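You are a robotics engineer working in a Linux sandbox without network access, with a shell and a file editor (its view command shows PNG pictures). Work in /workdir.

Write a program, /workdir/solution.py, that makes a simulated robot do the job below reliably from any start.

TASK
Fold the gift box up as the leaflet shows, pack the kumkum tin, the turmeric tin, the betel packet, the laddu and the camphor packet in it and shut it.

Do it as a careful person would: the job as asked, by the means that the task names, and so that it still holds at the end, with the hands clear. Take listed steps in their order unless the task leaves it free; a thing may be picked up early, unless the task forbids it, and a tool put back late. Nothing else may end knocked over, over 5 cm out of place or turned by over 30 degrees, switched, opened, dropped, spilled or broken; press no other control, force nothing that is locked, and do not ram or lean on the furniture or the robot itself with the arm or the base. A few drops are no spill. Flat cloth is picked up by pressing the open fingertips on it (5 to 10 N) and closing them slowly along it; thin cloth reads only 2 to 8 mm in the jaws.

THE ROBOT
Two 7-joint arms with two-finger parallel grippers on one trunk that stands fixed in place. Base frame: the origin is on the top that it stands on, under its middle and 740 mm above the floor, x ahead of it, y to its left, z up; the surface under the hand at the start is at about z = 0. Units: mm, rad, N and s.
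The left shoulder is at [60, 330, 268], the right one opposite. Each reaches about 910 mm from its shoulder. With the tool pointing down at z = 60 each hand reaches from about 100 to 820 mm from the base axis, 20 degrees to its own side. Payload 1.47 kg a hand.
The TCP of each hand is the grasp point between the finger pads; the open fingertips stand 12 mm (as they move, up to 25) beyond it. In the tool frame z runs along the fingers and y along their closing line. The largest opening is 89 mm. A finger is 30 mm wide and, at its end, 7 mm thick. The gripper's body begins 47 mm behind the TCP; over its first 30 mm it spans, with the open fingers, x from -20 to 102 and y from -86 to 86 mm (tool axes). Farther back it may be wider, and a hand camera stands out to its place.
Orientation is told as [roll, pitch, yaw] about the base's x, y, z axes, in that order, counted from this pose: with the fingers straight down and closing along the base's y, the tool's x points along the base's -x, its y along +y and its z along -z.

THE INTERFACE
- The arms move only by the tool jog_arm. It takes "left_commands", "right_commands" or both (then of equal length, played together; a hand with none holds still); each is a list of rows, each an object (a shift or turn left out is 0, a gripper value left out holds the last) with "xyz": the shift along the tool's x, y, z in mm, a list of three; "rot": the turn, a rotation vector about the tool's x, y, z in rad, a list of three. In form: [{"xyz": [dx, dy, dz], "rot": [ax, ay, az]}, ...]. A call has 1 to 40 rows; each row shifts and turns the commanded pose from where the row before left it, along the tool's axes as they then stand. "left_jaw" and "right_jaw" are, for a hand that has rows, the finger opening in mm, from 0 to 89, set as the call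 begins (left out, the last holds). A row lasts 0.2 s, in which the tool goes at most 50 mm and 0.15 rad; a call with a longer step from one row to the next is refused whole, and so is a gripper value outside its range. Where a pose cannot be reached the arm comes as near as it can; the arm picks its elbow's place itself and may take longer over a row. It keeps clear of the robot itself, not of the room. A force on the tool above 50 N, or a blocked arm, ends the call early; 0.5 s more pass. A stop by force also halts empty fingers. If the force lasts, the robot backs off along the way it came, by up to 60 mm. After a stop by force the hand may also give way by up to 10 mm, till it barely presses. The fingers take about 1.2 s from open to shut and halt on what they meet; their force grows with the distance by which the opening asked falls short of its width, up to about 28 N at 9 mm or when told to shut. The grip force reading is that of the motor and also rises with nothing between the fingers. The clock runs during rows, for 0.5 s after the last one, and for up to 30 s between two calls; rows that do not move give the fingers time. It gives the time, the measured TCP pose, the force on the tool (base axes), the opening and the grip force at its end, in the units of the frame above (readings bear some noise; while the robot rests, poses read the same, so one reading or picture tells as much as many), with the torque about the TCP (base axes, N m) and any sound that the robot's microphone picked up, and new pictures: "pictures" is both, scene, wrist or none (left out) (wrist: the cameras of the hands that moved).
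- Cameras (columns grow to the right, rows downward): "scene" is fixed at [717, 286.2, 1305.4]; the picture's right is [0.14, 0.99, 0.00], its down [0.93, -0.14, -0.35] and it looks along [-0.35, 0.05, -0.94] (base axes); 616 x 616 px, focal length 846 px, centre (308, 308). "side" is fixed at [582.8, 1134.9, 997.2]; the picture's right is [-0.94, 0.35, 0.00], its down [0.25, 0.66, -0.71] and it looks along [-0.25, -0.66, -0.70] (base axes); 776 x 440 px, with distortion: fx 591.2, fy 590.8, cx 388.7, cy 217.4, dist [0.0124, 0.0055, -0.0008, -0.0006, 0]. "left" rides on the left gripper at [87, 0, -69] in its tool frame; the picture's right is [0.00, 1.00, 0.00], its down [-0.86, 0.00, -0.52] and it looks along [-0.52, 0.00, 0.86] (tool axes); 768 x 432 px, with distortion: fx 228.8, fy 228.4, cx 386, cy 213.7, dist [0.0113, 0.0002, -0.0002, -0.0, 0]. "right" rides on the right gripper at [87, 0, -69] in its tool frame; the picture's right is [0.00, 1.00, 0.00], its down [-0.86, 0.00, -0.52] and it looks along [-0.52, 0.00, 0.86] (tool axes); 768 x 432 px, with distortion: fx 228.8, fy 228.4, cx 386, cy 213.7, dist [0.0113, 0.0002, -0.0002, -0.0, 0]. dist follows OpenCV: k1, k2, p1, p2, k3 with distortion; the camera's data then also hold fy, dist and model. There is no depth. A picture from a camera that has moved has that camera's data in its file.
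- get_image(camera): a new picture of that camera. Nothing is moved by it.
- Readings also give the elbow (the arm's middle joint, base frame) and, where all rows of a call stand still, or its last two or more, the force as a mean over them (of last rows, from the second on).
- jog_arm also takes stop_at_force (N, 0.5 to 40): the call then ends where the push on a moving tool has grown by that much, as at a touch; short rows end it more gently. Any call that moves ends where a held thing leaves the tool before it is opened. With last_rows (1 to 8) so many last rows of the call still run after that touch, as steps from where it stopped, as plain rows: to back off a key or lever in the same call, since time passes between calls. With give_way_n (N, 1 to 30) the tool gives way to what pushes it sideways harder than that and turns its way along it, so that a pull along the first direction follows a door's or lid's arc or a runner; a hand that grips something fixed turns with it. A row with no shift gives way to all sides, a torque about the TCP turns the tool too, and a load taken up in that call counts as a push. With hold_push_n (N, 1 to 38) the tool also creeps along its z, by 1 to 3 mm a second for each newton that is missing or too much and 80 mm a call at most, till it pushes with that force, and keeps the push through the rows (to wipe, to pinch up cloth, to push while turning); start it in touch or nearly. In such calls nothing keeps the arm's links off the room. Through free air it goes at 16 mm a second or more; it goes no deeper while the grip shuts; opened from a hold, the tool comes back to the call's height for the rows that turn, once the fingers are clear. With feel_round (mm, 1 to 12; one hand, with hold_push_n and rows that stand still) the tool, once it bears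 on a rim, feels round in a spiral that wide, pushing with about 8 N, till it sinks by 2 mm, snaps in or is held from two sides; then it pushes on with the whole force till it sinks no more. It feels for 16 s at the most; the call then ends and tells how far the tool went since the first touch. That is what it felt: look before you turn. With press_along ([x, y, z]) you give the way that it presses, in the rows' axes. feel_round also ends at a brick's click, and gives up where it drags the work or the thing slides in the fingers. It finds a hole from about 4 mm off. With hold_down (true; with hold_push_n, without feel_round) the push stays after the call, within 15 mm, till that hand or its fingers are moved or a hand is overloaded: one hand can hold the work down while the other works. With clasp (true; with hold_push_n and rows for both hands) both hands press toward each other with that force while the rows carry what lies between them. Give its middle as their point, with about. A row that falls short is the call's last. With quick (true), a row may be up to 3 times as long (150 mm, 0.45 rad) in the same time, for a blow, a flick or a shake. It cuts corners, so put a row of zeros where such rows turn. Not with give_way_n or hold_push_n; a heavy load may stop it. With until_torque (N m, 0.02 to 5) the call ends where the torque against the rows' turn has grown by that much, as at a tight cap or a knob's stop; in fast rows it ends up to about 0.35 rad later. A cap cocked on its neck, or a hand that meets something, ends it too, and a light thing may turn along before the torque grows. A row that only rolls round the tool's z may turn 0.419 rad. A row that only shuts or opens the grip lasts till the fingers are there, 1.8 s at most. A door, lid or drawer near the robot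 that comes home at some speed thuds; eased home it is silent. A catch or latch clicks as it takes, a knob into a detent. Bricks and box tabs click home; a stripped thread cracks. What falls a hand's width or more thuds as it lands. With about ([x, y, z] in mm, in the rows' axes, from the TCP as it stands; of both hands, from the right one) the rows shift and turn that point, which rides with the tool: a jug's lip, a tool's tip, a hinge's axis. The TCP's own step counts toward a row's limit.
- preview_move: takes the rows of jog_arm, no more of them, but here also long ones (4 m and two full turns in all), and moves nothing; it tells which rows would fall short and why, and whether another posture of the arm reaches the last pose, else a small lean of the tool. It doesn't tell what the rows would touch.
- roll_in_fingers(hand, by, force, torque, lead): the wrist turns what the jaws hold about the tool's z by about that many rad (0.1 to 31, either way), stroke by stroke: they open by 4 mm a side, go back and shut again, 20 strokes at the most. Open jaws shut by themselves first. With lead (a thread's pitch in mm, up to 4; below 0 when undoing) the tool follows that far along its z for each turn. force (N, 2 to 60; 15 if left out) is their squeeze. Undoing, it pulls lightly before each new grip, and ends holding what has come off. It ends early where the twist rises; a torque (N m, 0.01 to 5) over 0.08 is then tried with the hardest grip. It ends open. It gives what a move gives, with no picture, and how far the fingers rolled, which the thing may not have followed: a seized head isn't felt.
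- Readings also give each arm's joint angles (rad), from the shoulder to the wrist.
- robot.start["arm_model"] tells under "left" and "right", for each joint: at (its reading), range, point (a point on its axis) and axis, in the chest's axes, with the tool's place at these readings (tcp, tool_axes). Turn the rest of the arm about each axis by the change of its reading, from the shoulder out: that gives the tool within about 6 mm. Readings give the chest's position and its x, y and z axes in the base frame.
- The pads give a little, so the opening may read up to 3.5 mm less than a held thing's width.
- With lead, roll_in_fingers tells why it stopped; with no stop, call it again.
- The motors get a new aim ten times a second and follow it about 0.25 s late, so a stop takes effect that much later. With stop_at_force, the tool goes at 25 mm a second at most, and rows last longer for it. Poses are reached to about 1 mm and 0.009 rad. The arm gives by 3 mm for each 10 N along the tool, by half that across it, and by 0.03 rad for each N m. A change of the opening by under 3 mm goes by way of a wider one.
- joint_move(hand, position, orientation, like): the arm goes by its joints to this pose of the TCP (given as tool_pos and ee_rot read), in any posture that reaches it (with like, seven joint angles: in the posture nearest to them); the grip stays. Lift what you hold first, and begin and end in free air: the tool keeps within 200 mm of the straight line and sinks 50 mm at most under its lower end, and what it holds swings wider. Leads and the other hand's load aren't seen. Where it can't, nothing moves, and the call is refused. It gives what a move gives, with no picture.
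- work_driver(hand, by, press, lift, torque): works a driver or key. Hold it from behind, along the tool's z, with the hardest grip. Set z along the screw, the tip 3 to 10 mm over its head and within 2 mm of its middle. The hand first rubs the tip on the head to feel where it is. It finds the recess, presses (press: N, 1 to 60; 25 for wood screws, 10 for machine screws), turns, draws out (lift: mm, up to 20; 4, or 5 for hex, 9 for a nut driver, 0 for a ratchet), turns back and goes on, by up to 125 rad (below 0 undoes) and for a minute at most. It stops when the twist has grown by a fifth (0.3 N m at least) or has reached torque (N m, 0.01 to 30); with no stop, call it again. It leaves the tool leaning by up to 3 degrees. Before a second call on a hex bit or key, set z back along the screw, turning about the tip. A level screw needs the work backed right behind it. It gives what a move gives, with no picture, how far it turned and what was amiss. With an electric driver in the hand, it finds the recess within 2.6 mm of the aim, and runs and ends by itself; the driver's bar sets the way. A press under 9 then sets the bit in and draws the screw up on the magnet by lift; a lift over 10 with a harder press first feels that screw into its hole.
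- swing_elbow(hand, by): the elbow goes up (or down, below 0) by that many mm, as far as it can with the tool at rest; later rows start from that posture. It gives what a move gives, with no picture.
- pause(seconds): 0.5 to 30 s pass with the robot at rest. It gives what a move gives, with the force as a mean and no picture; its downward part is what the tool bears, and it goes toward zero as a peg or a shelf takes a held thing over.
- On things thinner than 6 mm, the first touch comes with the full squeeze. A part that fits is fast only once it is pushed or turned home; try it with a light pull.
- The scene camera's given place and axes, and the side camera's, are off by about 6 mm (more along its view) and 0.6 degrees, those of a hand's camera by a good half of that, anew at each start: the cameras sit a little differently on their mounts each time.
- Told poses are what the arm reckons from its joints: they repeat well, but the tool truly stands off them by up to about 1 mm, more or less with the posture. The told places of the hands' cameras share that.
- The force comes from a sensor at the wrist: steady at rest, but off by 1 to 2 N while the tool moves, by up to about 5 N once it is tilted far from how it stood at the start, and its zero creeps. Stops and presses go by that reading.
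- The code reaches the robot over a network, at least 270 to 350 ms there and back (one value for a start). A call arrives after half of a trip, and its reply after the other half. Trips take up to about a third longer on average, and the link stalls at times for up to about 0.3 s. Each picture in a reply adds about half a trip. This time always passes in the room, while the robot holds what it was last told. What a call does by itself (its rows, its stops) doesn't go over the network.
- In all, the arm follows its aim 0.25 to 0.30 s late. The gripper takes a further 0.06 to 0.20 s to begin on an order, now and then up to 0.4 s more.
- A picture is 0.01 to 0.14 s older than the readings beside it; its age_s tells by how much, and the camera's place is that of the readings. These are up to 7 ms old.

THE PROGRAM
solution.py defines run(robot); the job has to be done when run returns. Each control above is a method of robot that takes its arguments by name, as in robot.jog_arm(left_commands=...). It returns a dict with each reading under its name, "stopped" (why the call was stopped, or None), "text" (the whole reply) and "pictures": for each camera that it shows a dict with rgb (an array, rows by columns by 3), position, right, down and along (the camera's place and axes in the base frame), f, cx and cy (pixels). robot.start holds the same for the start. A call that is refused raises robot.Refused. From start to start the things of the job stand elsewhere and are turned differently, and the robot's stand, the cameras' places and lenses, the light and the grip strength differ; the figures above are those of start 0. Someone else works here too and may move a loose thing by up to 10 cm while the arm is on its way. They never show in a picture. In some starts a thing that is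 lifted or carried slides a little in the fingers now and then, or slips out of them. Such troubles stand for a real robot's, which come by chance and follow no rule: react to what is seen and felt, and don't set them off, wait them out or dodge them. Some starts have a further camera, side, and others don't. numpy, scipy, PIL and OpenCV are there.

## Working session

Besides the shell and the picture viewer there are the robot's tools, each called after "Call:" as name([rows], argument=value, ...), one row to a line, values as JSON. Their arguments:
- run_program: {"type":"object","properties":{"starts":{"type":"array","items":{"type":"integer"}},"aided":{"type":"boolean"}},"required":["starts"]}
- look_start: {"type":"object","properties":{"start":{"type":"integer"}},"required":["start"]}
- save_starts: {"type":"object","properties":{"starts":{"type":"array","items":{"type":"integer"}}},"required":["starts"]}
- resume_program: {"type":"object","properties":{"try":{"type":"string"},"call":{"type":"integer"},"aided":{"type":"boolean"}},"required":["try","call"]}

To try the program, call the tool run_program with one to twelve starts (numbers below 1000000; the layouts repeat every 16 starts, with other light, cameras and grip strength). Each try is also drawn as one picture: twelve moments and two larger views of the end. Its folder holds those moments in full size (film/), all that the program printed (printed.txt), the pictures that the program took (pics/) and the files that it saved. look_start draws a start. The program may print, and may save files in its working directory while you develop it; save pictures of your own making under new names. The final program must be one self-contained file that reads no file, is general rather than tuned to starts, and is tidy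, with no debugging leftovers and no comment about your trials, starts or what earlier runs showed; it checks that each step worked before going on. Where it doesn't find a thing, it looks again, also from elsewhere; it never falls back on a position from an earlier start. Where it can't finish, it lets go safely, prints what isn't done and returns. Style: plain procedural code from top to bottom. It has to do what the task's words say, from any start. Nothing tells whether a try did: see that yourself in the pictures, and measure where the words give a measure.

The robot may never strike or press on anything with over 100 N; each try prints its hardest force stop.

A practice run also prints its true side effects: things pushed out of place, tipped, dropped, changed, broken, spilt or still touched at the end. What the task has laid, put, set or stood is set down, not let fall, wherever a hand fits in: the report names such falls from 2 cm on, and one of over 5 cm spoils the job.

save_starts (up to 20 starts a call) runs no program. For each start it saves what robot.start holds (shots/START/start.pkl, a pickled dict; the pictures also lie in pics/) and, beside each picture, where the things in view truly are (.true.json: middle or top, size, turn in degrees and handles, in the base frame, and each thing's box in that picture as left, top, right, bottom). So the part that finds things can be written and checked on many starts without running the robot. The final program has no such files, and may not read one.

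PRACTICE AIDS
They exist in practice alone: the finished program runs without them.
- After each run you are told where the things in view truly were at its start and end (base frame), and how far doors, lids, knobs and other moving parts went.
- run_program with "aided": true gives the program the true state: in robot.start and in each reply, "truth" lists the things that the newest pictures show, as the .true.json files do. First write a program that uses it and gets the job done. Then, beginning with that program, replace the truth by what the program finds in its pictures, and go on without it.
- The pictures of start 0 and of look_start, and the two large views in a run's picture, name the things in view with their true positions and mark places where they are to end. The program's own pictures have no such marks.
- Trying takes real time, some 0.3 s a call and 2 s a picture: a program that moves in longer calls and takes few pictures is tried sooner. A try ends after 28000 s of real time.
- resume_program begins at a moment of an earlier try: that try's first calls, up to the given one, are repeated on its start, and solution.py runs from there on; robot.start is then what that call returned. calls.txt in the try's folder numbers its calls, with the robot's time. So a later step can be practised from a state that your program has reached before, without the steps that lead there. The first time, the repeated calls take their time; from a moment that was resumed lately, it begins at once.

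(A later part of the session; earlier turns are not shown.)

View /tmp/a.png

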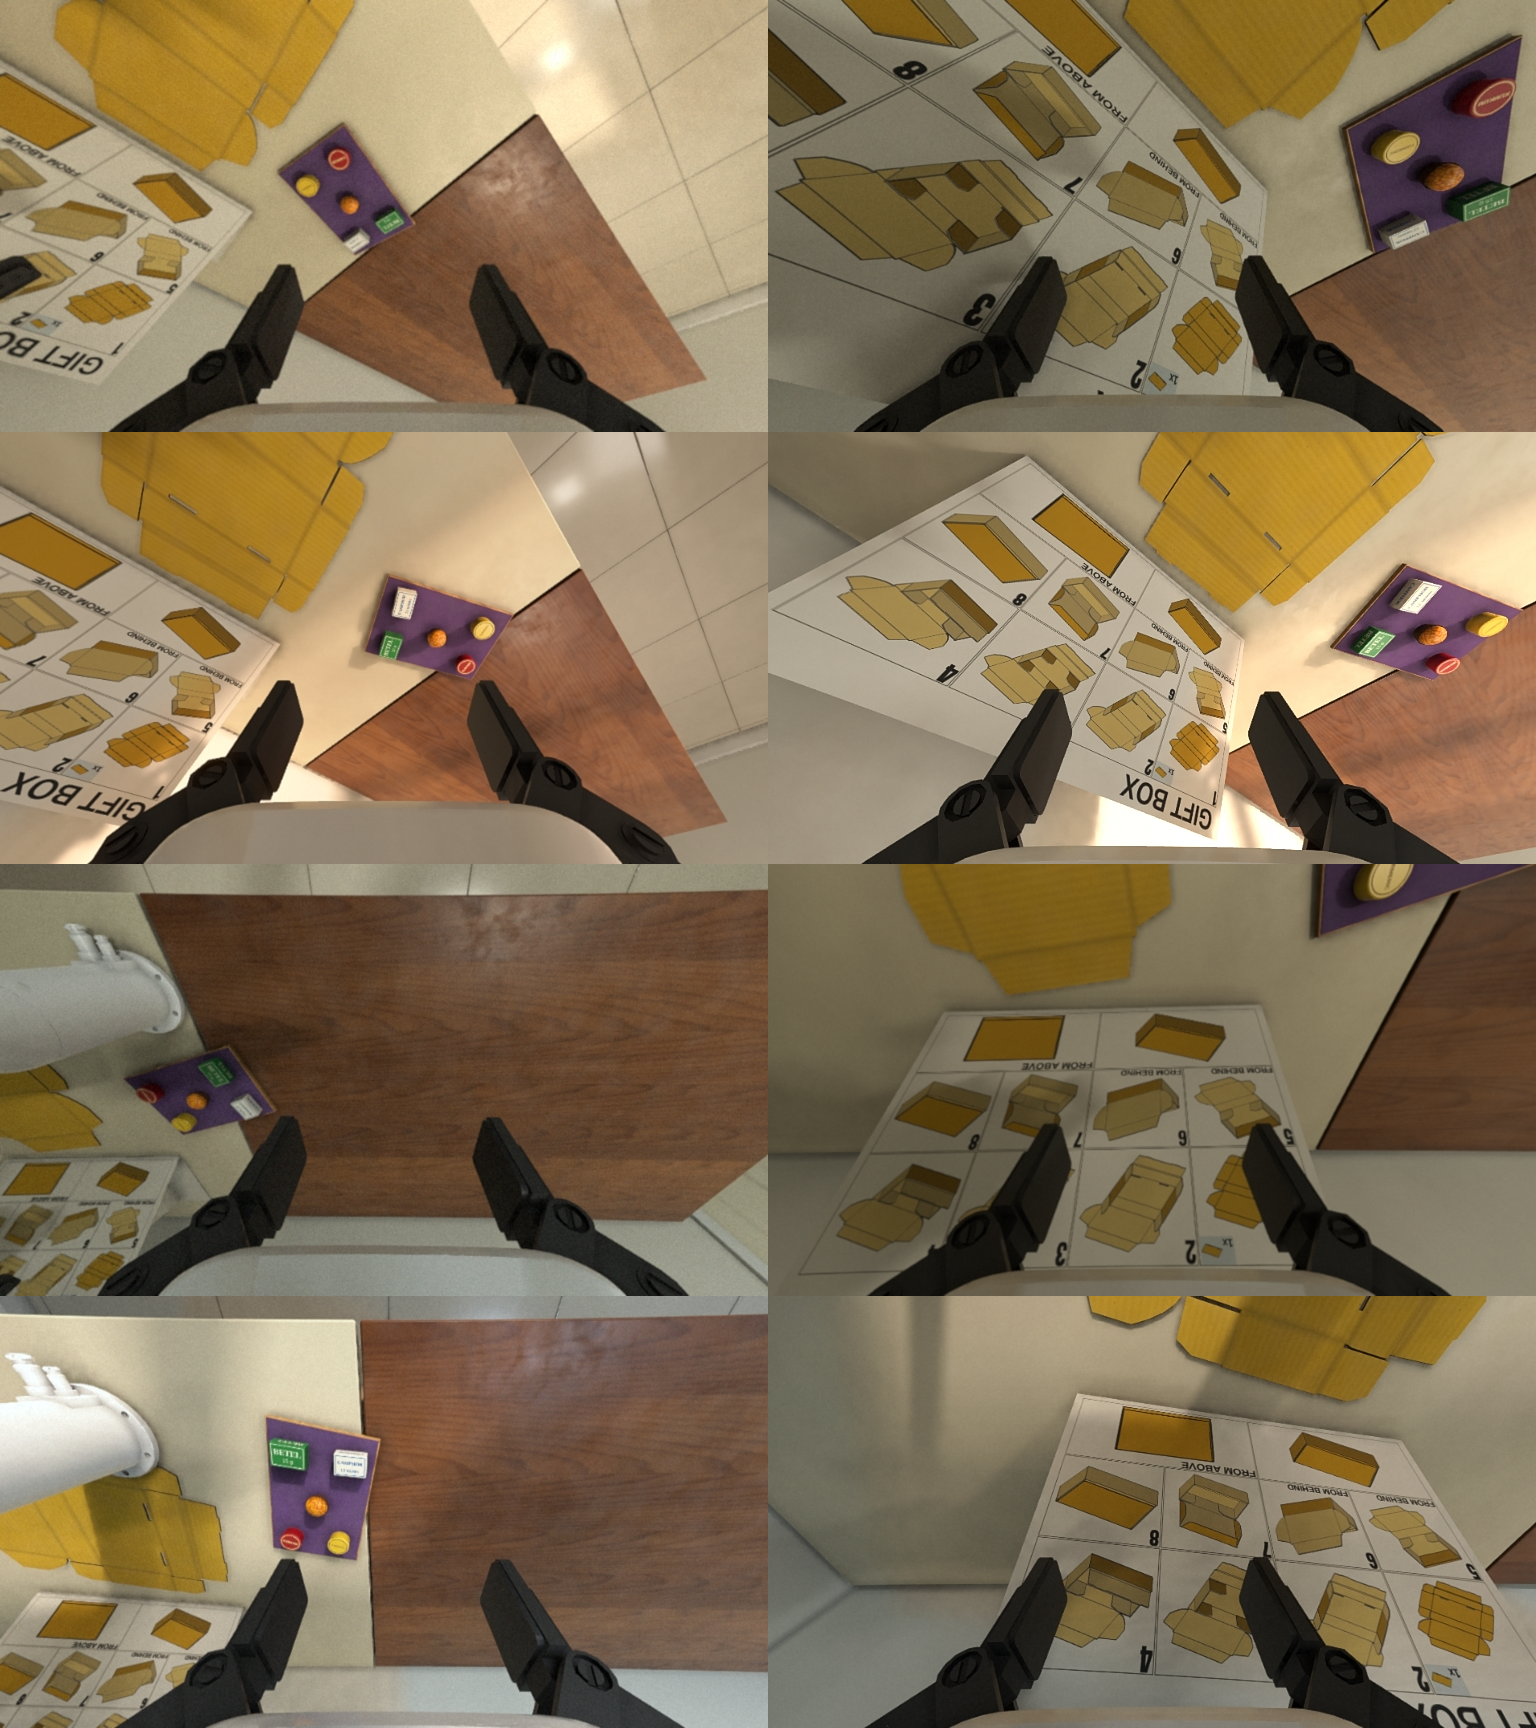

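```bash
cd /workdir; python3 - <<'E'
import json,pickle,glob
import numpy as np
for i in range(16):
    s=pickle.load(open(f'shots/{i}/start.pkl','rb'))
    T={}
    for f in glob.glob(f'shots/{i}/pics/*.true.json'):
        for t in json.load(open(f))['things']: T[t['name']]=t
    g=T['gift box']
    b=[t for n,t in T.items() if 'board' in n]
    print(i,'box',g['centre'],g['size'],g['yaw'],'leaf',T.get('gift box leaflet',{}).get('centre'),T.get('gift box leaflet',{}).get('yaw'),'board',[(t['centre'],t['yaw']) for t in b], 'laddu',T.get('laddu',{}).get('centre'))
    print('    L',s['left_tool_pos'],'R',s['right_tool_pos'],list(s['pictures']), s['pictures']['scene']['position'],s['pictures']['scene']['f'], s['arm_model']['left']['point'][0],s['arm_model']['right']['point'][0])
# parts in box frame
P={}
for i in range(16):
    T={}
    for f in glob.glob(f'shots/{i}/pics/*.true.json'):
        for t in json.load(open(f))['things']: T[t['name']]=t
    g=T['gift box']; a=np.radians(g['yaw']); R=np.array([[np.cos(a),-np.sin(a),0],[np.sin(a),np.cos(a),0],[0,0,1]]); c=np.array(g['centre']); c[2]=0
    for n,t in T.items():
        if 'pivot' in t:
            P.setdefault(n,[]).append(np.r_[R.T@(np.array(t['centre'])-c),R.T@(np.array(t['pivot'])-c),R.T@np.array(t['axis']),R.T@(np.array(t.get('handles',[c])[0])-c),t['shut_open']])
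        if n=='gift box inside': P.setdefault(n,[]).append(np.r_[R.T@(np.array(t['top'])-c),t['size']])
np.set_printoptions(precision=1,suppress=True,linewidth=200)
for n,v in P.items(): print(n,len(v),np.mean(v,0),'sd',np.std(v,0).max())
for n in ['kumkum tin','turmeric tin','betel packet','laddu','camphor packet']:
    S=[]
    for i in range(16):
        for f in glob.glob(f'shots/{i}/pics/*.true.json'):
            for t in json.load(open(f))['things']:
                if t['name']==n: S.append(tuple(t['size']))
    print(n,set(S))
E
```

```text
0 box [175.0, 240.0, 2.0] [203.0, 128.0, 3.0] -132.0 leaf [451.0, -33.0, 133.0] -132.0 board [([493.0, 392.0, 5.0], -57.0)] laddu [493.0, 392.0, 24.0]
    L [374.9, 464.1, 341.9] R [461.8, 24.0, 233.4] ['scene', 'right', 'left', 'side'] [ 717.   286.2 1305.4] 846.2 [60.0, 330.0, 0.0] [60.0, -330.0, 0.0]
1 box [267.0, 213.0, 2.0] [203.0, 128.0, 3.0] 53.0 leaf [458.0, -7.0, 133.0] -129.0 board [([490.0, 521.0, 5.0], 162.0)] laddu [490.0, 521.0, 24.0]
    L [369.6, 428.0, 318.9] R [388.1, 53.0, 308.3] ['scene', 'right', 'left', 'side'] [663.9 267.9 999.2] 711.8 [60.0, 330.0, 0.0] [60.0, -330.0, 0.0]
2 box [147.0, -74.0, 2.0] [203.0, 128.0, 3.0] -82.0 leaf [545.0, 6.0, 133.0] -89.0 board [] laddu [258.0, 351.0, 24.0]
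    L [68.8, 730.1, 318.9] R [457.4, 75.0, 245.3] ['scene', 'right', 'left', 'side'] [ 374.4  435.8 1098.7] 492.4 [60.0, 330.0, 0.0] [60.0, -330.0, 0.0]
3 box [503.0, -683.0, 2.0] [203.0, 128.0, 3.0] -18.0 leaf None None board [([397.0, -318.0, 5.0], -112.0)] laddu [397.0, -318.0, 24.0]
    L [387.8, -54.6, 319.8] R [368.9, -506.4, 342.7] ['scene', 'right', 'left', 'side'] [ 501.8 -794.7 1044.7] 468.1 [60.0, 330.0, 0.0] [60.0, -330.0, 0.0]
4 box [232.0, 244.0, 2.0] [203.0, 128.0, 3.0] 166.0 leaf [516.0, 175.0, 133.0] -98.0 board [([166.0, 615.0, 5.0], 78.0)] laddu [166.0, 615.0, 24.0]
    L [68.1, 730.4, 273.7] R [457.6, 69.7, 244.0] ['scene', 'right', 'left', 'side'] [ 435.4  408.1 1053.7] 571.4 [60.0, 330.0, 0.0] [60.0, -330.0, 0.0]
5 box [197.0, -222.0, 2.0] [203.0, 128.0, 3.0] 90.0 leaf None None board [([238.0, -505.0, 5.0], 73.0)] laddu [238.0, -505.0, 24.0]
    L [460.8, -49.6, 212.4] R [68.1, -730.8, 254.2] ['scene', 'right', 'left', 'side'] [ 653.3 -257.7 1310.8] 846.2 [60.0, 330.0, 0.0] [60.0, -330.0, 0.0]
6 box [587.0, 462.0, 2.0] [203.0, 128.0, 3.0] -127.0 leaf [459.0, 803.0, 133.0] 36.0 board [([435.0, 211.0, 5.0], 29.0)] laddu [435.0, 211.0, 24.0]
    L [412.0, 491.0, 293.5] R [388.7, 45.8, 343.1] ['scene', 'right', 'left', 'side'] [ 879.4  432.  1005.6] 518.1 [60.0, 330.0, 0.0] [60.0, -330.0, 0.0]
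7 box [129.0, -62.0, 2.0] [203.0, 128.0, 3.0] -93.0 leaf [544.0, -70.0, 133.0] -90.0 board [([300.0, 285.0, 5.0], 178.0)] laddu [300.0, 285.0, 24.0]
    L [415.5, 487.6, 265.6] R [460.6, 45.9, 247.3] ['scene', 'right', 'left', 'side'] [  13.9  154.7 1074.5] 732.1 [60.0, 330.0, 0.0] [60.0, -330.0, 0.0]
8 box [209.0, 273.0, 2.0] [203.0, 128.0, 3.0] -127.0 leaf [531.0, 34.0, 133.0] -138.0 board [] laddu [508.0, 505.0, 24.0]
    L [186.3, 710.0, 250.1] R [387.1, 59.1, 294.6] ['scene', 'right', 'left', 'side'] [ 359.7  624.1 1015.8] 546.9 [60.0, 330.0, 0.0] [60.0, -330.0, 0.0]
9 box [259.0, -12.0, 2.0] [203.0, 128.0, 3.0] 70.0 leaf None None board [([262.0, -272.0, 5.0], -96.0)] laddu [262.0, -272.0, 24.0]
    L [459.5, -54.4, 244.2] R [380.6, -515.1, 308.3] ['scene', 'right', 'left', 'side'] [ 385.7 -145.3 1074.7] 583.0 [60.0, 330.0, 0.0] [60.0, -330.0, 0.0]
10 box [514.0, -618.0, 2.0] [203.0, 128.0, 3.0] -37.0 leaf None None board [([417.0, -254.0, 5.0], -122.0)] laddu [417.0, -254.0, 24.0]
    L [462.5, -14.0, 332.4] R [426.9, -477.5, 248.4] ['scene', 'right', 'left', 'side'] [ 550.2 -505.9 1095.5] 520.9 [60.0, 330.0, 0.0] [60.0, -330.0, 0.0]
11 box [126.0, 121.0, 2.0] [203.0, 128.0, 3.0] 127.0 leaf None None board [([431.0, -99.0, 5.0], 29.0)] laddu [431.0, -99.0, 24.0]
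    L [446.9, 120.0, 275.8] R [404.4, -225.0, 313.0] ['scene', 'right', 'left', 'side'] [ 344.5  103.5 1111.5] 529.4 [60.0, 330.0, 0.0] [60.0, -330.0, 0.0]
12 box [246.0, 401.0, 2.0] [203.0, 128.0, 3.0] -131.0 leaf [500.0, 8.0, 133.0] -132.0 board [] laddu [579.0, 456.0, 24.0]
    L [403.7, 467.1, 319.3] R [457.9, 66.1, 268.1] ['scene', 'right', 'left', 'side'] [ 366.8  224.2 1060.1] 461.3 [60.0, 330.0, 0.0] [60.0, -330.0, 0.0]
13 box [300.0, 264.0, 2.0] [203.0, 128.0, 3.0] 80.0 leaf [485.0, 29.0, 133.0] -129.0 board [([510.0, 491.0, 5.0], 93.0)] laddu [510.0, 491.0, 24.0]
    L [397.9, 483.9, 315.0] R [387.4, 54.5, 317.7] ['scene', 'right', 'left', 'side'] [  20.7  -10.3 1290.5] 846.2 [60.0, 330.0, 0.0] [60.0, -330.0, 0.0]
14 box [259.0, -172.0, 2.0] [203.0, 128.0, 3.0] 89.0 leaf None None board [([130.0, -559.0, 5.0], -158.0)] laddu [130.0, -559.0, 24.0]
    L [387.8, -55.0, 279.2] R [68.4, -730.3, 288.9] ['scene', 'right', 'left', 'side'] [ 435.5    6.9 1385.4] 846.2 [60.0, 330.0, 0.0] [60.0, -330.0, 0.0]
15 box [257.0, -212.0, 2.0] [203.0, 128.0, 3.0] 112.0 leaf None None board [] laddu [302.0, -535.0, 24.0]
    L [385.1, -72.4, 315.9] R [68.4, -730.5, 300.0] ['scene', 'right', 'left', 'side'] [ 432.2 -344.1 1062.9] 643.0 [60.0, 330.0, 0.0] [60.0, -330.0, 0.0]
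gift box inside 16 [ -0.1   1.8   3.  176.   91. ] sd 0.43169880494118995
gift box lid flap 7 [  0.1 254.4   2.    0.1 233.1   2.    1.   -0.    0.   -0.1 268.1   2.   90.    0. ] sd 1.3074342231193317
gift box lid 8 [  0.2 174.5   2.   -0.1 115.1   2.    1.   -0.    0.    0.    0.    0.   90.    0. ] sd 0.849345786731548
gift box left lid wing 8 [-115.7  177.6    2.   -96.9  174.7    2.     0.     1.     0.  -131.8  189.8    2.    90.     0. ] sd 1.1197639535984205
gift box right lid wing 5 [116.  177.    2.   97.1 174.4   2.   -0.   -1.    0.  132.  189.4   2.   90.    0. ] sd 1.1695635578654606
gift box back wall 12 [-0.1 89.8  2.  -0.2 64.1  2.   1.  -0.   0.   0.   0.   0.  90.   0. ] sd 0.47517111069776197
gift box left back ear 9 [-126.8   89.7    2.  -127.7   61.3    2.     1.    -0.     0.  -116.7  111.6    2.    90.     0. ] sd 0.9634903519375844
gift box left side 11 [-127.3    0.5    2.  -101.7    0.3    2.     0.     1.     0.     0.     0.     0.    90.     0. ] sd 0.8266505331854425
gift box inner wall 8 [  -0.  -146.8    2.     0.1 -121.8    2.    -1.    -0.     0.     0.  -164.     2.    90.     0. ] sd 0.8314571348838136
gift box wall top 9 [  -0.1 -118.4    2.     0.1 -115.     2.    -1.    -0.     0.     0.     0.     0.    90.     0. ] sd 0.5531337863980623
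gift box front wall 9 [ -0.  -89.6   2.   -0.1 -64.    2.   -1.   -0.    0.    0.    0.    0.   90.    0. ] sd 0.4604197335845703
gift box left front ear 13 [-127.1  -89.9    2.  -127.9  -60.5    2.    -1.     0.     0.  -116.8 -112.6    2.    90.     0. ] sd 0.7633041982460361
gift box right back ear 8 [126.9  89.7   2.  127.7  60.7   2.    1.    0.    0.  122.7 111.5   2.   90.    0. ] sd 0.6882054815180476
gift box right side 7 [127.3   0.3   2.  101.6   0.2   2.    0.   -1.    0.    0.    0.    0.   90.    0. ] sd 0.566860201707589
gift box right front ear 7 [ 127.3  -89.6    2.   127.8  -60.4    2.    -1.    -0.     0.   123.  -112.4    2.    90.     0. ] sd 0.6580941741649206
kumkum tin {(37.0, 37.0, 20.0)}
turmeric tin {(37.0, 37.0, 20.0)}
betel packet {(48.0, 34.0, 20.0)}
laddu {(37.0, 36.0, 30.0)}
camphor packet {(46.0, 32.0, 20.0)}
```

```bash
mkdir -p /workdir/dev; cd /workdir; cat > dev/common.py <<'E'
import json,pickle,glob
import numpy as np, cv2
def load(i):
    s=pickle.load(open(f'/workdir/shots/{i}/start.pkl','rb'))
    T={}
    for f in glob.glob(f'/workdir/shots/{i}/pics/*.true.json'):
        for t in json.load(open(f))['things']: T[t['name']]=t
    return s,T
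def proj(p,P):
    P=np.asarray(P,float)-np.array(p['position'])
    z=P@np.array(p['along']); x=P@np.array(p['right'])/z; y=P@np.array(p['down'])/z
    d=p.get('dist')
    if d is not None:
        r2=x*x+y*y; k=1+d[0]*r2+d[1]*r2**2+d[4]*r2**3
        x,y=x*k+2*d[2]*x*y+d[3]*(r2+2*x*x), y*k+d[2]*(r2+2*y*y)+2*d[3]*x*y
    return np.stack([p['cx']+p['f']*x,p['cy']+p.get('fy',p['f'])*y],-1)
def rect(p,o,u,v,ur,vr,res):
    U,V=np.meshgrid(np.arange(ur[0],ur[1],res),np.arange(vr[0],vr[1],res if vr[1]>vr[0] else -res))
    P=np.array(o)+U[...,None]*np.array(u)+V[...,None]*np.array(v)
    q=proj(p,P).astype(np.float32)
    return cv2.remap(p['rgb'],q[...,0],q[...,1],cv2.INTER_CUBIC)
def save(n,im): cv2.imwrite(n,im[...,::-1])
def loadpic(f):
    p=json.load(open(f[:-4]+'.json')); p['rgb']=cv2.imread(f)[...,::-1].copy(); return p
E
python3 - <<'E'
import sys; sys.path.insert(0,'/workdir/dev')
from common import *
out=[]
for i,c in [(1,'right'),(4,'right')]:
    s,T=load(i); l=T['gift box leaflet']; a=np.radians(l['yaw'])
    u=np.array([np.cos(a),np.sin(a),0]); n=np.array([-np.sin(a),np.cos(a),0])
    v=n*193+np.array([0,0,265.]); v/=np.linalg.norm(v)
    out.append(rect(s['pictures'][c],l['centre'],u,v,(-230,230),(180,-180),0.4))
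save('/tmp/a.png',np.vstack(out))
E
```

```text
(no output)
```

View /tmp/a.png

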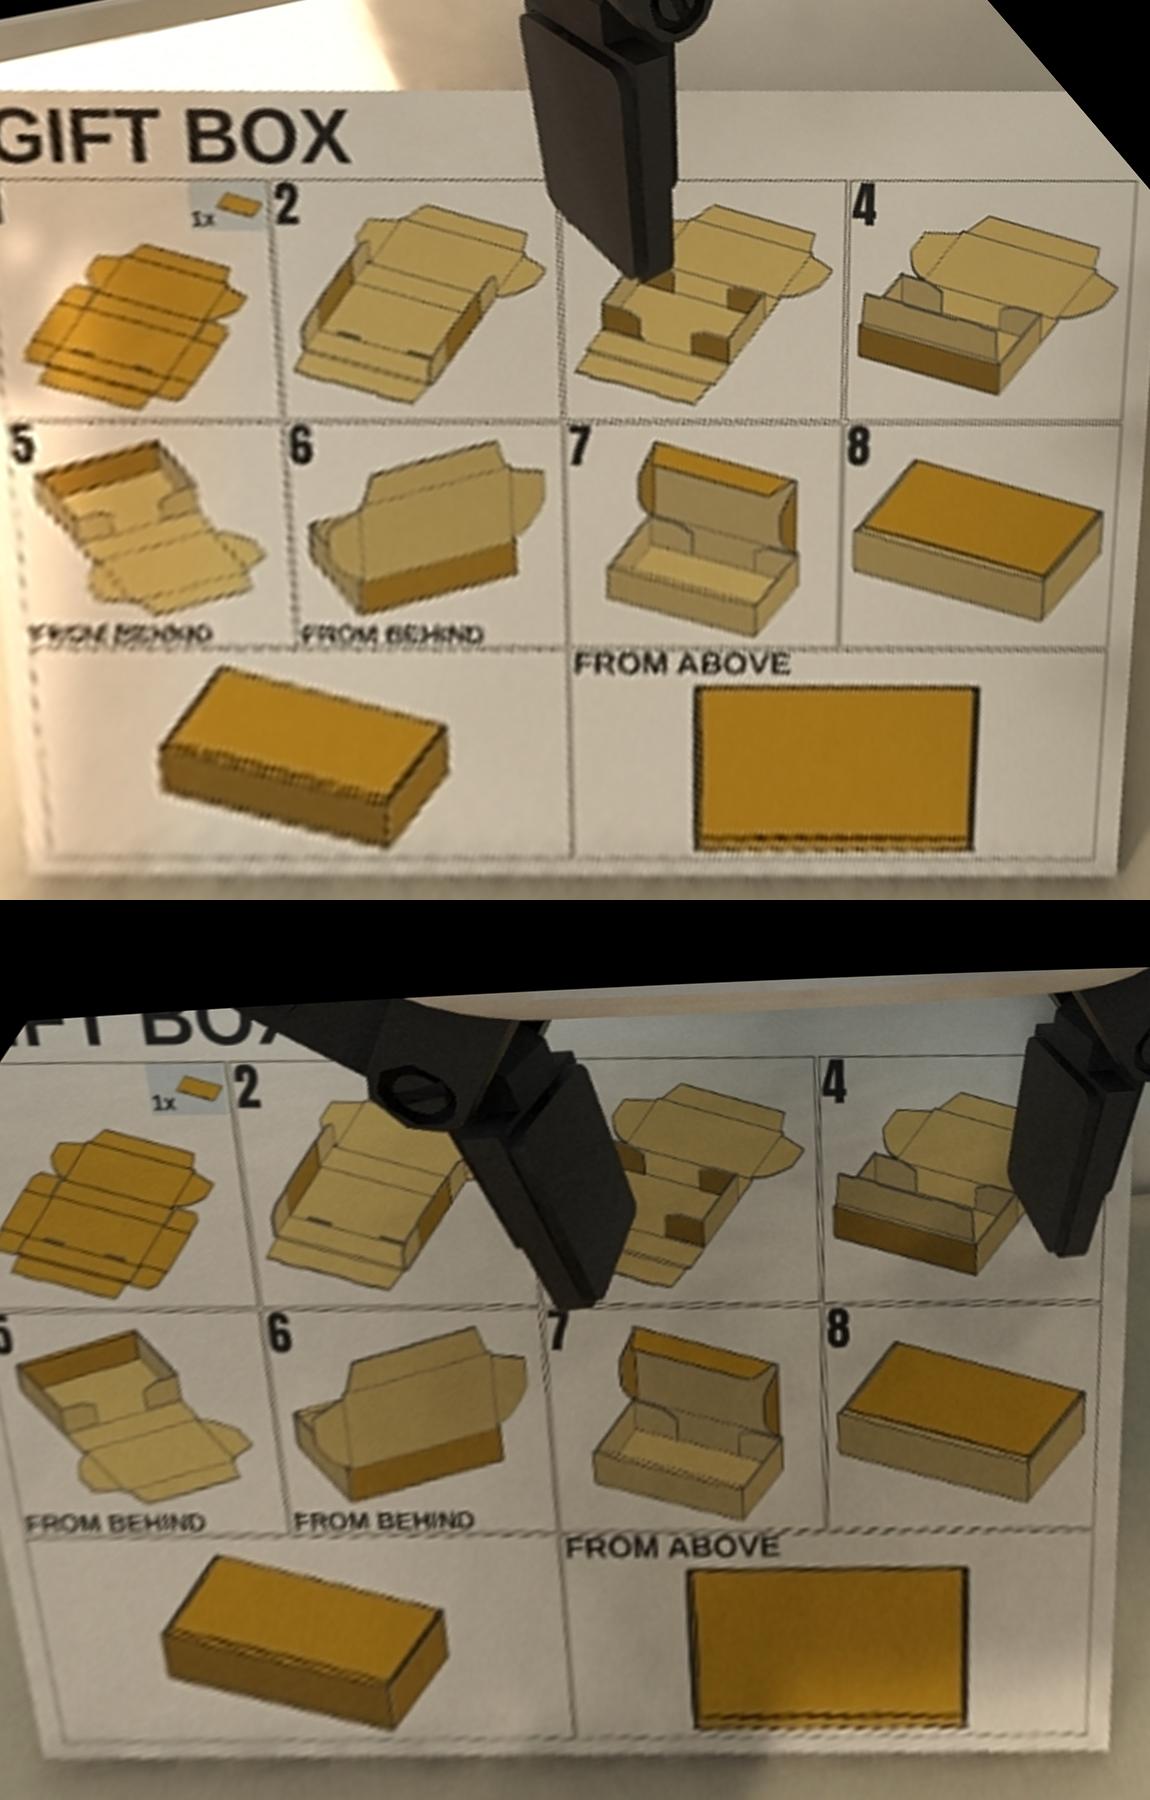

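```bash
cd /workdir; python3 - <<'E'
import sys; sys.path.insert(0,'/workdir/dev')
from common import *
out=[]
for i,c in [(1,'scene'),(7,'scene'),(13,'scene')]:
    s,T=load(i); l=T['gift box']; a=np.radians(l['yaw'])
    u=np.array([np.cos(a),np.sin(a),0]); n=np.array([-np.sin(a),np.cos(a),0])
    im=rect(s['pictures'][c],[l['centre'][0],l['centre'][1],3],u,n,(-180,180),(300,-200),0.55)
    for x in range(-150,151,50): cv2.line(im,(int((x+180)/.55),0),(int((x+180)/.55),12),(255,0,0))
    for y in range(-200,301,50): cv2.line(im,(0,int((300-y)/.55)),(12,int((300-y)/.55)),(255,0,0))
    out.append(im)
save('/tmp/a.png',np.hstack(out))
E
```

```text
(no output)
```

View /tmp/a.png

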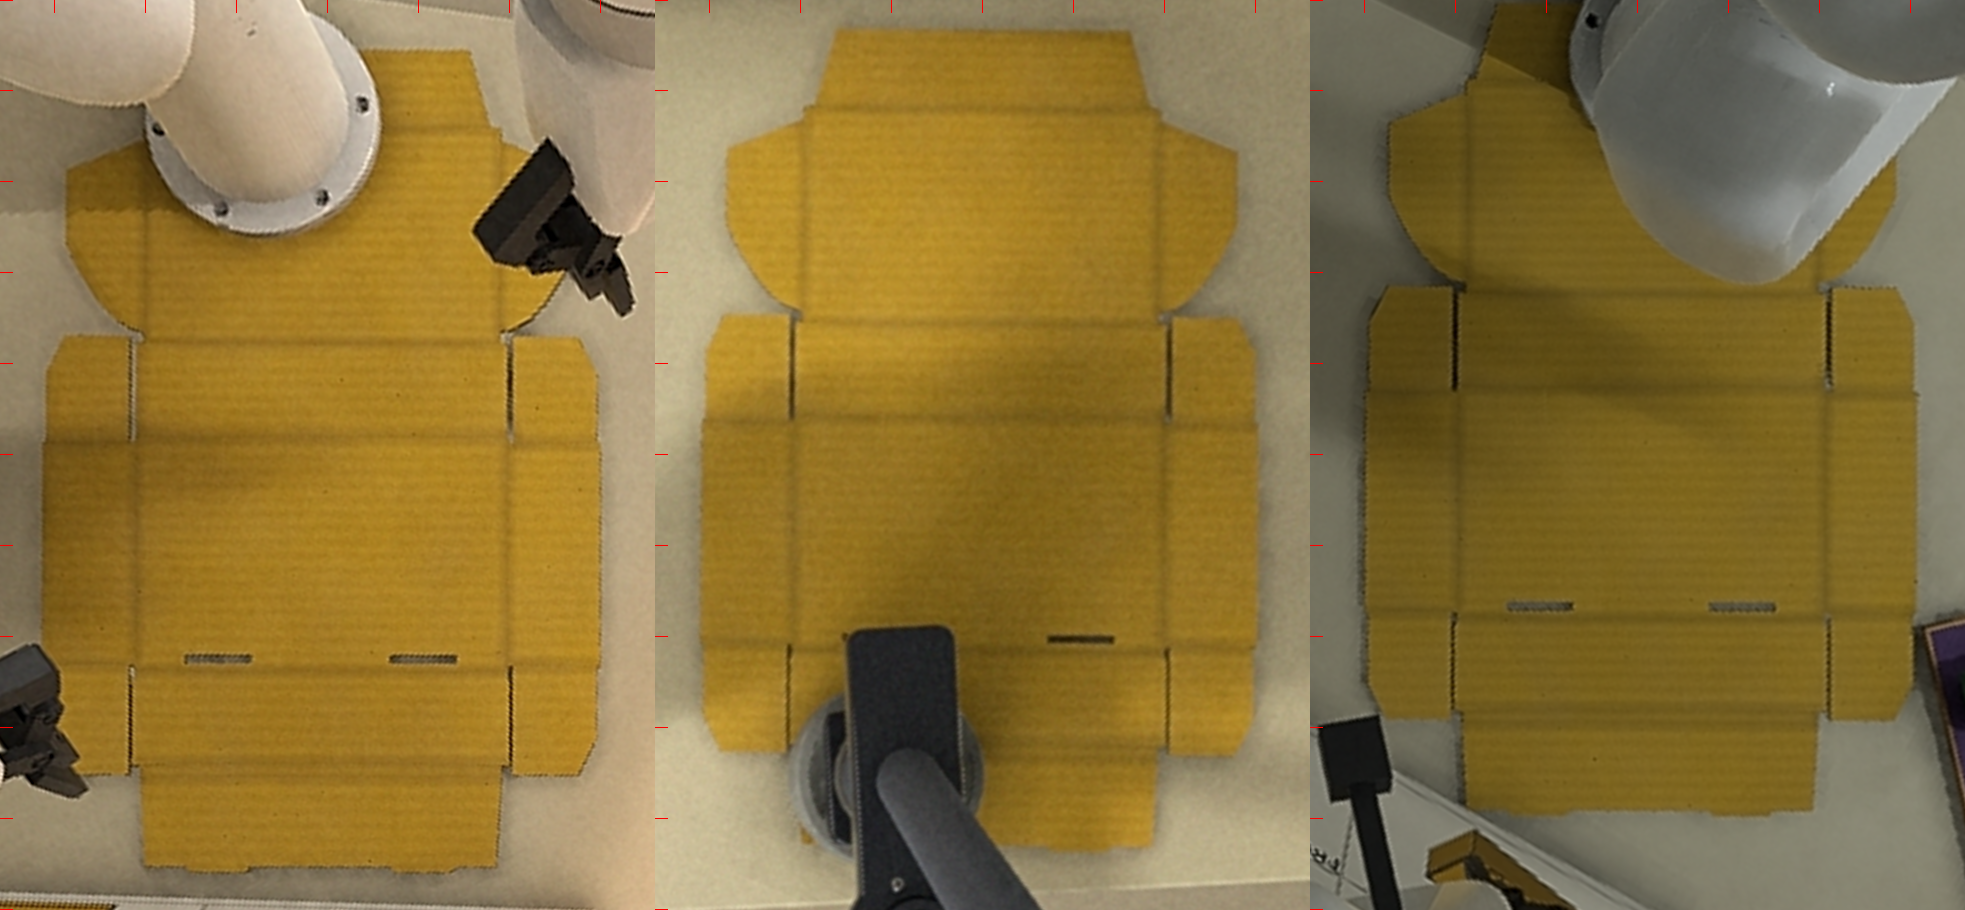

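```bash
cd /workdir; python3 - <<'E'
import sys; sys.path.insert(0,'/workdir/dev')
from common import *
half=[(0,-170),(97,-170),(99,-118),(104,-118),(143,-118),(151,-100),(153,0),(151,100),(143,118),(104,118),(99,118),(115,128),(130,146),(140,170),(140,209),(97,226),(97,233),(91,233),(81,275),(0,275)]
poly=np.array(half+[(-x,y) for x,y in half[::-1]],float)
out=[]
for i in range(16):
    s,T=load(i); l=T['gift box']; a=np.radians(l['yaw'])
    res=3.6
    im=rect(s['pictures']['scene'],[0,0,0],[0,-1,0],[1,0,0],(-900,900+res*20),(1000,-300),res)[:,:500].copy()
    def px(P): P=np.atleast_2d(P); return np.stack([(900-P[:,1])/res,(1000-P[:,0])/res],-1).astype(np.int32)
    R=np.array([[np.cos(a),-np.sin(a)],[np.sin(a),np.cos(a)]])
    cv2.polylines(im,[px(poly@R.T+l['centre'][:2])],True,(255,0,0),1)
    cv2.polylines(im,[px(np.array([(-101,-64),(101,-64),(101,64),(-101,64)])@R.T+l['centre'][:2])],True,(255,0,0),1)
    for c in [(60,330),(60,-330)]:
        cv2.circle(im,tuple(px(np.array(c))[0].tolist()),int(63/res),(0,255,255),1)
        cv2.circle(im,tuple(px(np.array(c))[0].tolist()),int(720/res),(0,160,160),1)
    cv2.circle(im,tuple(px(np.array((0,0)))[0].tolist()),4,(0,255,0),1)
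    cv2.putText(im,str(i),(5,25),0,0.9,(255,255,255),2)
    out.append(im)
save('/tmp/a.png',np.vstack([np.hstack(out[k*4:k*4+4]) for k in range(4)]))
E
```

```text
(no output)
```

View /tmp/a.png

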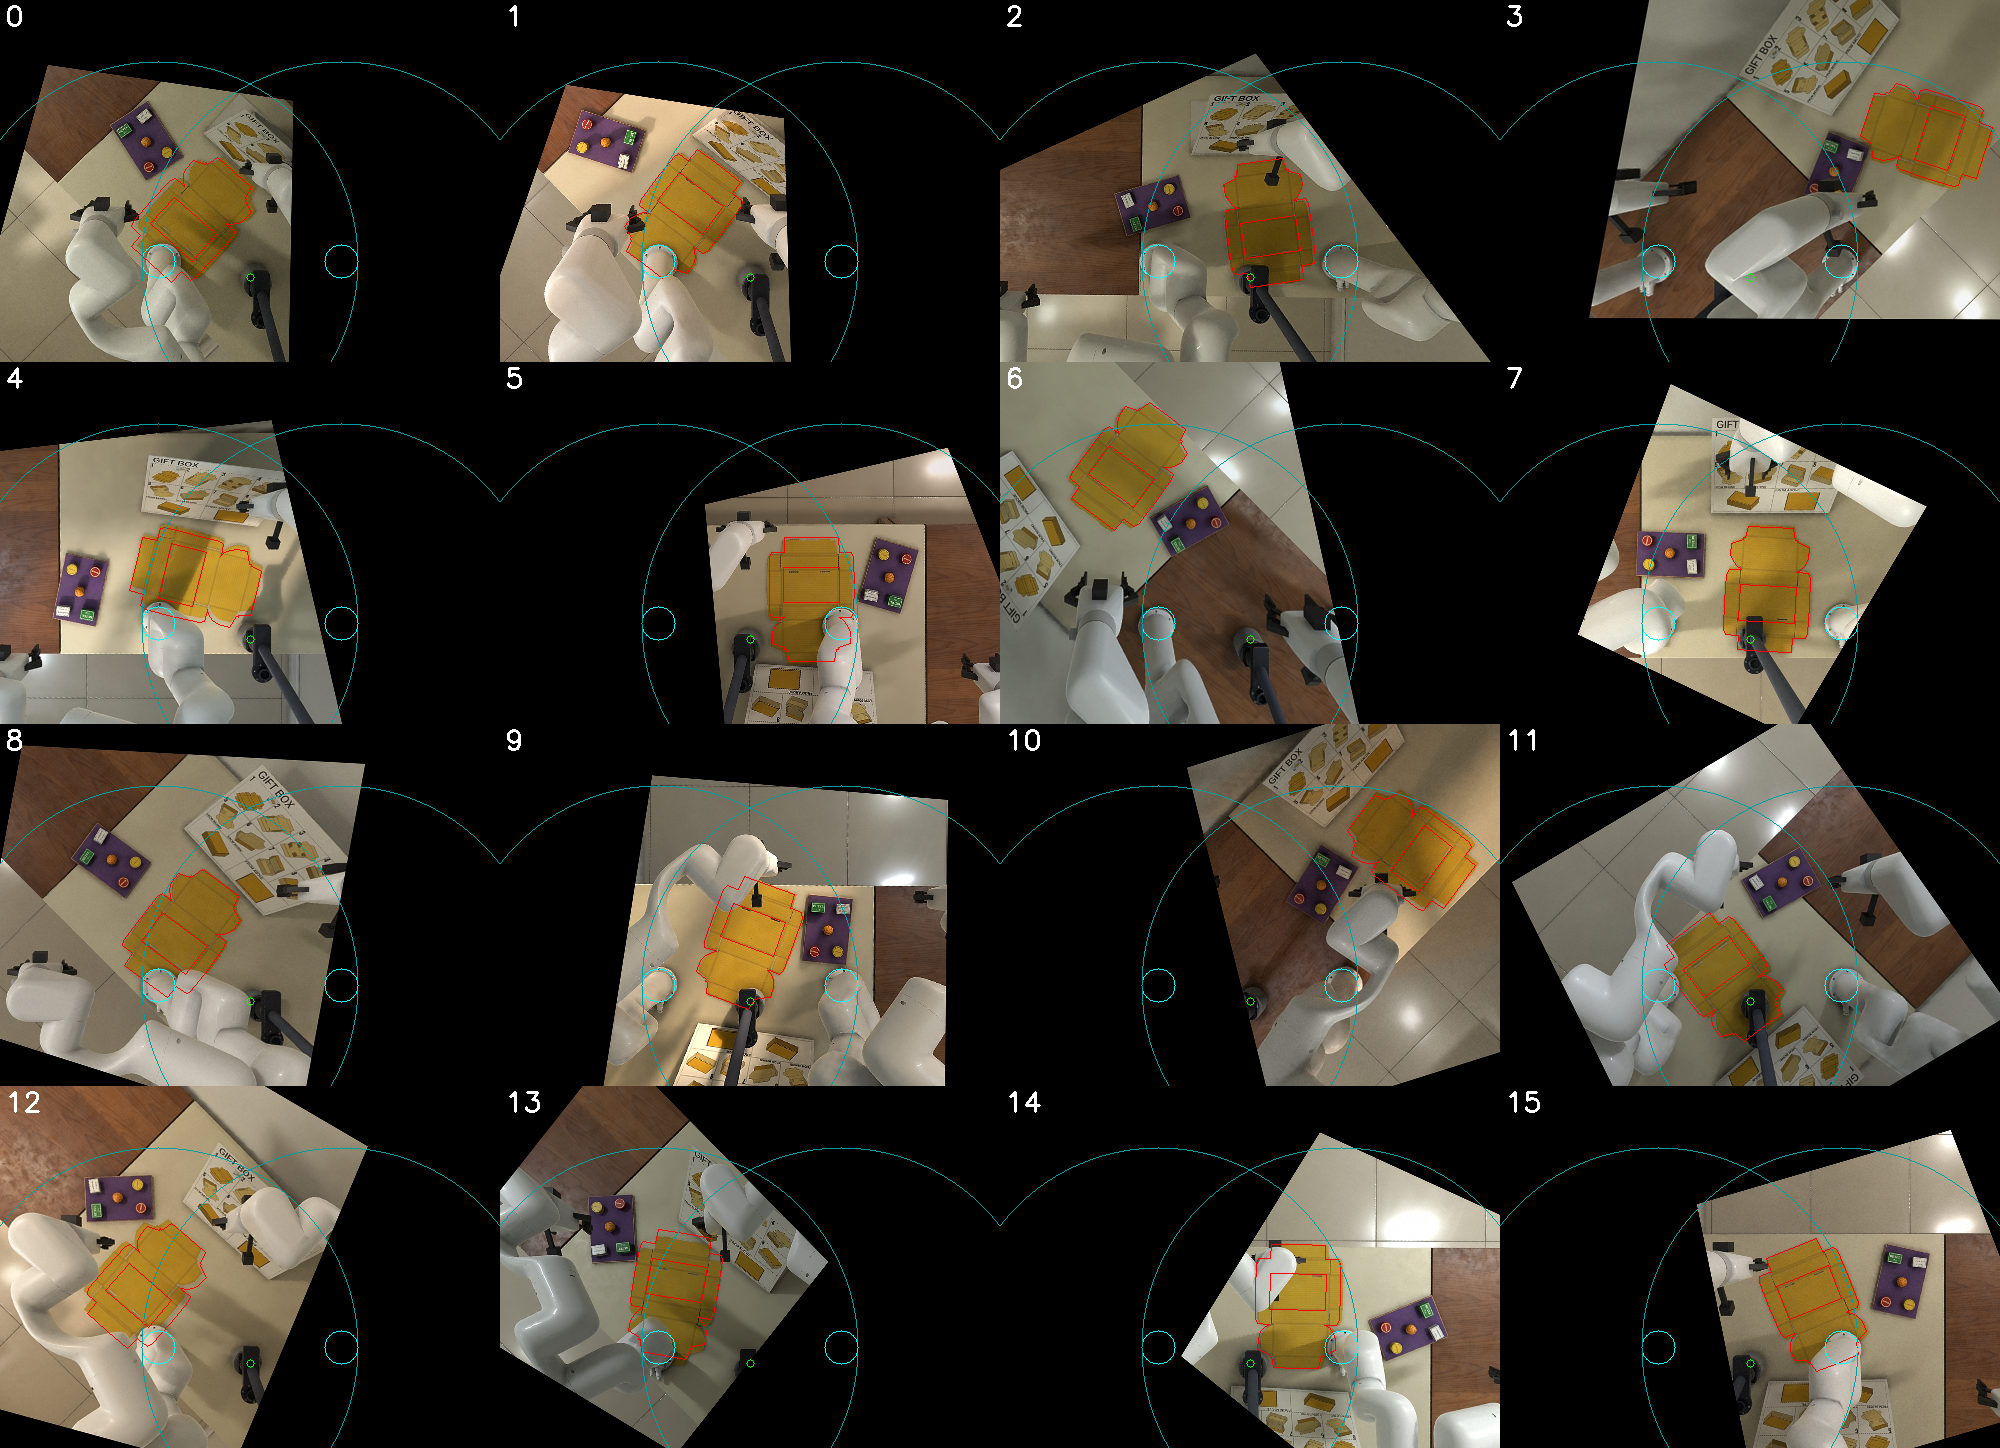

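```bash
cd /workdir; cat > dev/lib0.py <<'E'
import numpy as np, cv2, json, time
from scipy.spatial.transform import Rotation as Rot
np.set_printoptions(precision=1,suppress=True,linewidth=200)
DOWN=np.diag([-1.,1,-1])
S={}
def A(*v): return np.array(v,float)
def unit(v): v=np.asarray(v,float); return v/np.linalg.norm(v)
def rv(v): return Rot.from_rotvec(v).as_matrix()
def rz(a): return rv([0,0,a])
def ori(e): return Rot.from_euler('xyz',e).as_matrix()@DOWN
def eul(R): return Rot.from_matrix(R@DOWN).as_euler('xyz')
def frame(z,x):
    z=unit(z); x=np.asarray(x,float); x=unit(x-z*(x@z)); return np.stack([x,np.cross(z,x),z],1)
def meas(h): r=S['r']; return A(*r[h+'_tool_pos']),ori(r[h+'_ee_rot'])
def init(robot):
    S['robot']=robot; S['r']=robot.start; S['T']={}; S['n']=0
    for h in('left','right'): S[h]=meas(h)
    note(robot.start)
def note(r):
    S['r']=r
    t=r.get('truth')
    if t:
        if isinstance(t,dict): t=t['things']
        S['seen']=[x['name'] for x in t]
        for x in t: S['T'][x['name']]=x
    return r
def boxpose():
    g=S['T']['gift box']; return A(g['centre'][0],g['centre'][1],0),rz(np.radians(g['yaw']))
def angles():
    g=S['T']['gift box']
    return f"box {g['centre']} yaw {g['yaw']} tilt {g['tilt']} | "+' '.join(f"{''.join(w[0] for w in n.split()[2:])}={S['T'][n]['now']:.0f}" for n in sorted(S['seen']) if 'now' in S['T'][n])
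def rows_to(h,poses,step=45,turn=0.14):
    p,R=S[h]; rows=[]
    for q,Q in poses:
        w=Rot.from_matrix(R.T@Q).as_rotvec()
        n=max(1,int(np.ceil(max(np.linalg.norm(q-p)/step,np.linalg.norm(w)/turn)-1e-6)))
        d=(q-p)/n
        for k in range(n):
            rows.append({'xyz':(R.T@d).tolist(),'rot':(w/n).tolist()}); R=R@rv(w/n)
        p=q; R=Q
    return rows,(p,R)
def go(h,poses,jaw=None,step=45,turn=0.14,pics='none',still=0,quiet=False,**kw):
    rows,end=rows_to(h,poses,step,turn)
    rows+= [{'xyz':[0,0,0]}]*still
    while rows:
        part,rows=rows[:40],rows[40:]
        a={h+'_commands':part,**kw}
        if jaw is not None: a[h+'_jaw']=jaw
        if not rows and pics!='none': a['pictures']=pics
        r=note(S['robot'].jog_arm(**a)); S['n']+=1
        if r['stopped']: break
    S[h]=meas(h) if (r['stopped'] or 'hold_push_n' in kw) else end
    if not quiet:
        m,M=meas(h)
        print(S['n'],h,'t',r['time_s'],'err',m-end[0],'rerr %.3f'%np.linalg.norm(Rot.from_matrix(M.T@end[1]).as_rotvec()),'pos',m,'F',r[h+'_contact_force'],'w',r[h+'_grip_width'],'stop',r['stopped'],[l for l in r['text'].split('\n') if 'sound' in l or 'heard' in l])
    return r
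def jm(h,p,R,like=None):
    a=dict(hand=h,position=list(map(float,p)),orientation=eul(R).tolist())
    if like is not None: a['like']=like
    r=note(S['robot'].joint_move(**a)); S[h]=(np.array(p,float),R); S['n']+=1
    print(S['n'],'jm',h,r['time_s'],meas(h)[0]-p,r[h+'_joint angles'],r['stopped'])
    return r
def snap(*cams):
    seen=[]
    for c in cams:
        r=note(S['robot'].get_image(camera=c)); S['n']+=1; seen+=S.get('seen',[])
    S['seen']=list(set(seen))
    if S['T']: print(S['n'],'  ',angles())
    return r
E
cat > dev/e1.py <<'E'
def run(robot):
    init(robot)
    print(robot.start['truth'])
    c,B=boxpose()
    W=lambda *v:c+B@A(*v)
    D=lambda *v:B@A(*v)
    # right hand holds floor, camera toward -x box
    Rr=frame(D(0.3,0,-1),D(-1,0,0))
    Rl=frame(D(0,0,-1),D(1,0,0))
    print(eul(Rr),eul(Rl))
    jm('left',W(170,0,150),Rl)
    jm('right',W(-20,0,150),Rr)
    r=go('right',[(W(-20,0,50),Rr)],jaw=0,pics='both')
    print(r['text'])
    r=go('left',[(W(185,0,50),Rl)],jaw=0,pics='both')
    r=go('left',[(W(185,0,10),Rl)],step=3,stop_at_force=3)
    print(r['text'])
    go('left',[S['left']],still=2)
    go('left',[(S['left'][0]+A(0,0,5),Rl)],still=2)
    r=go('right',[(W(-20,0,10),Rr)],step=3,stop_at_force=5,pics='both')
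    print(r['text'])
    snap('side','left')
E
cat dev/lib0.py dev/e1.py > solution.py
```

```text
(no output)
```

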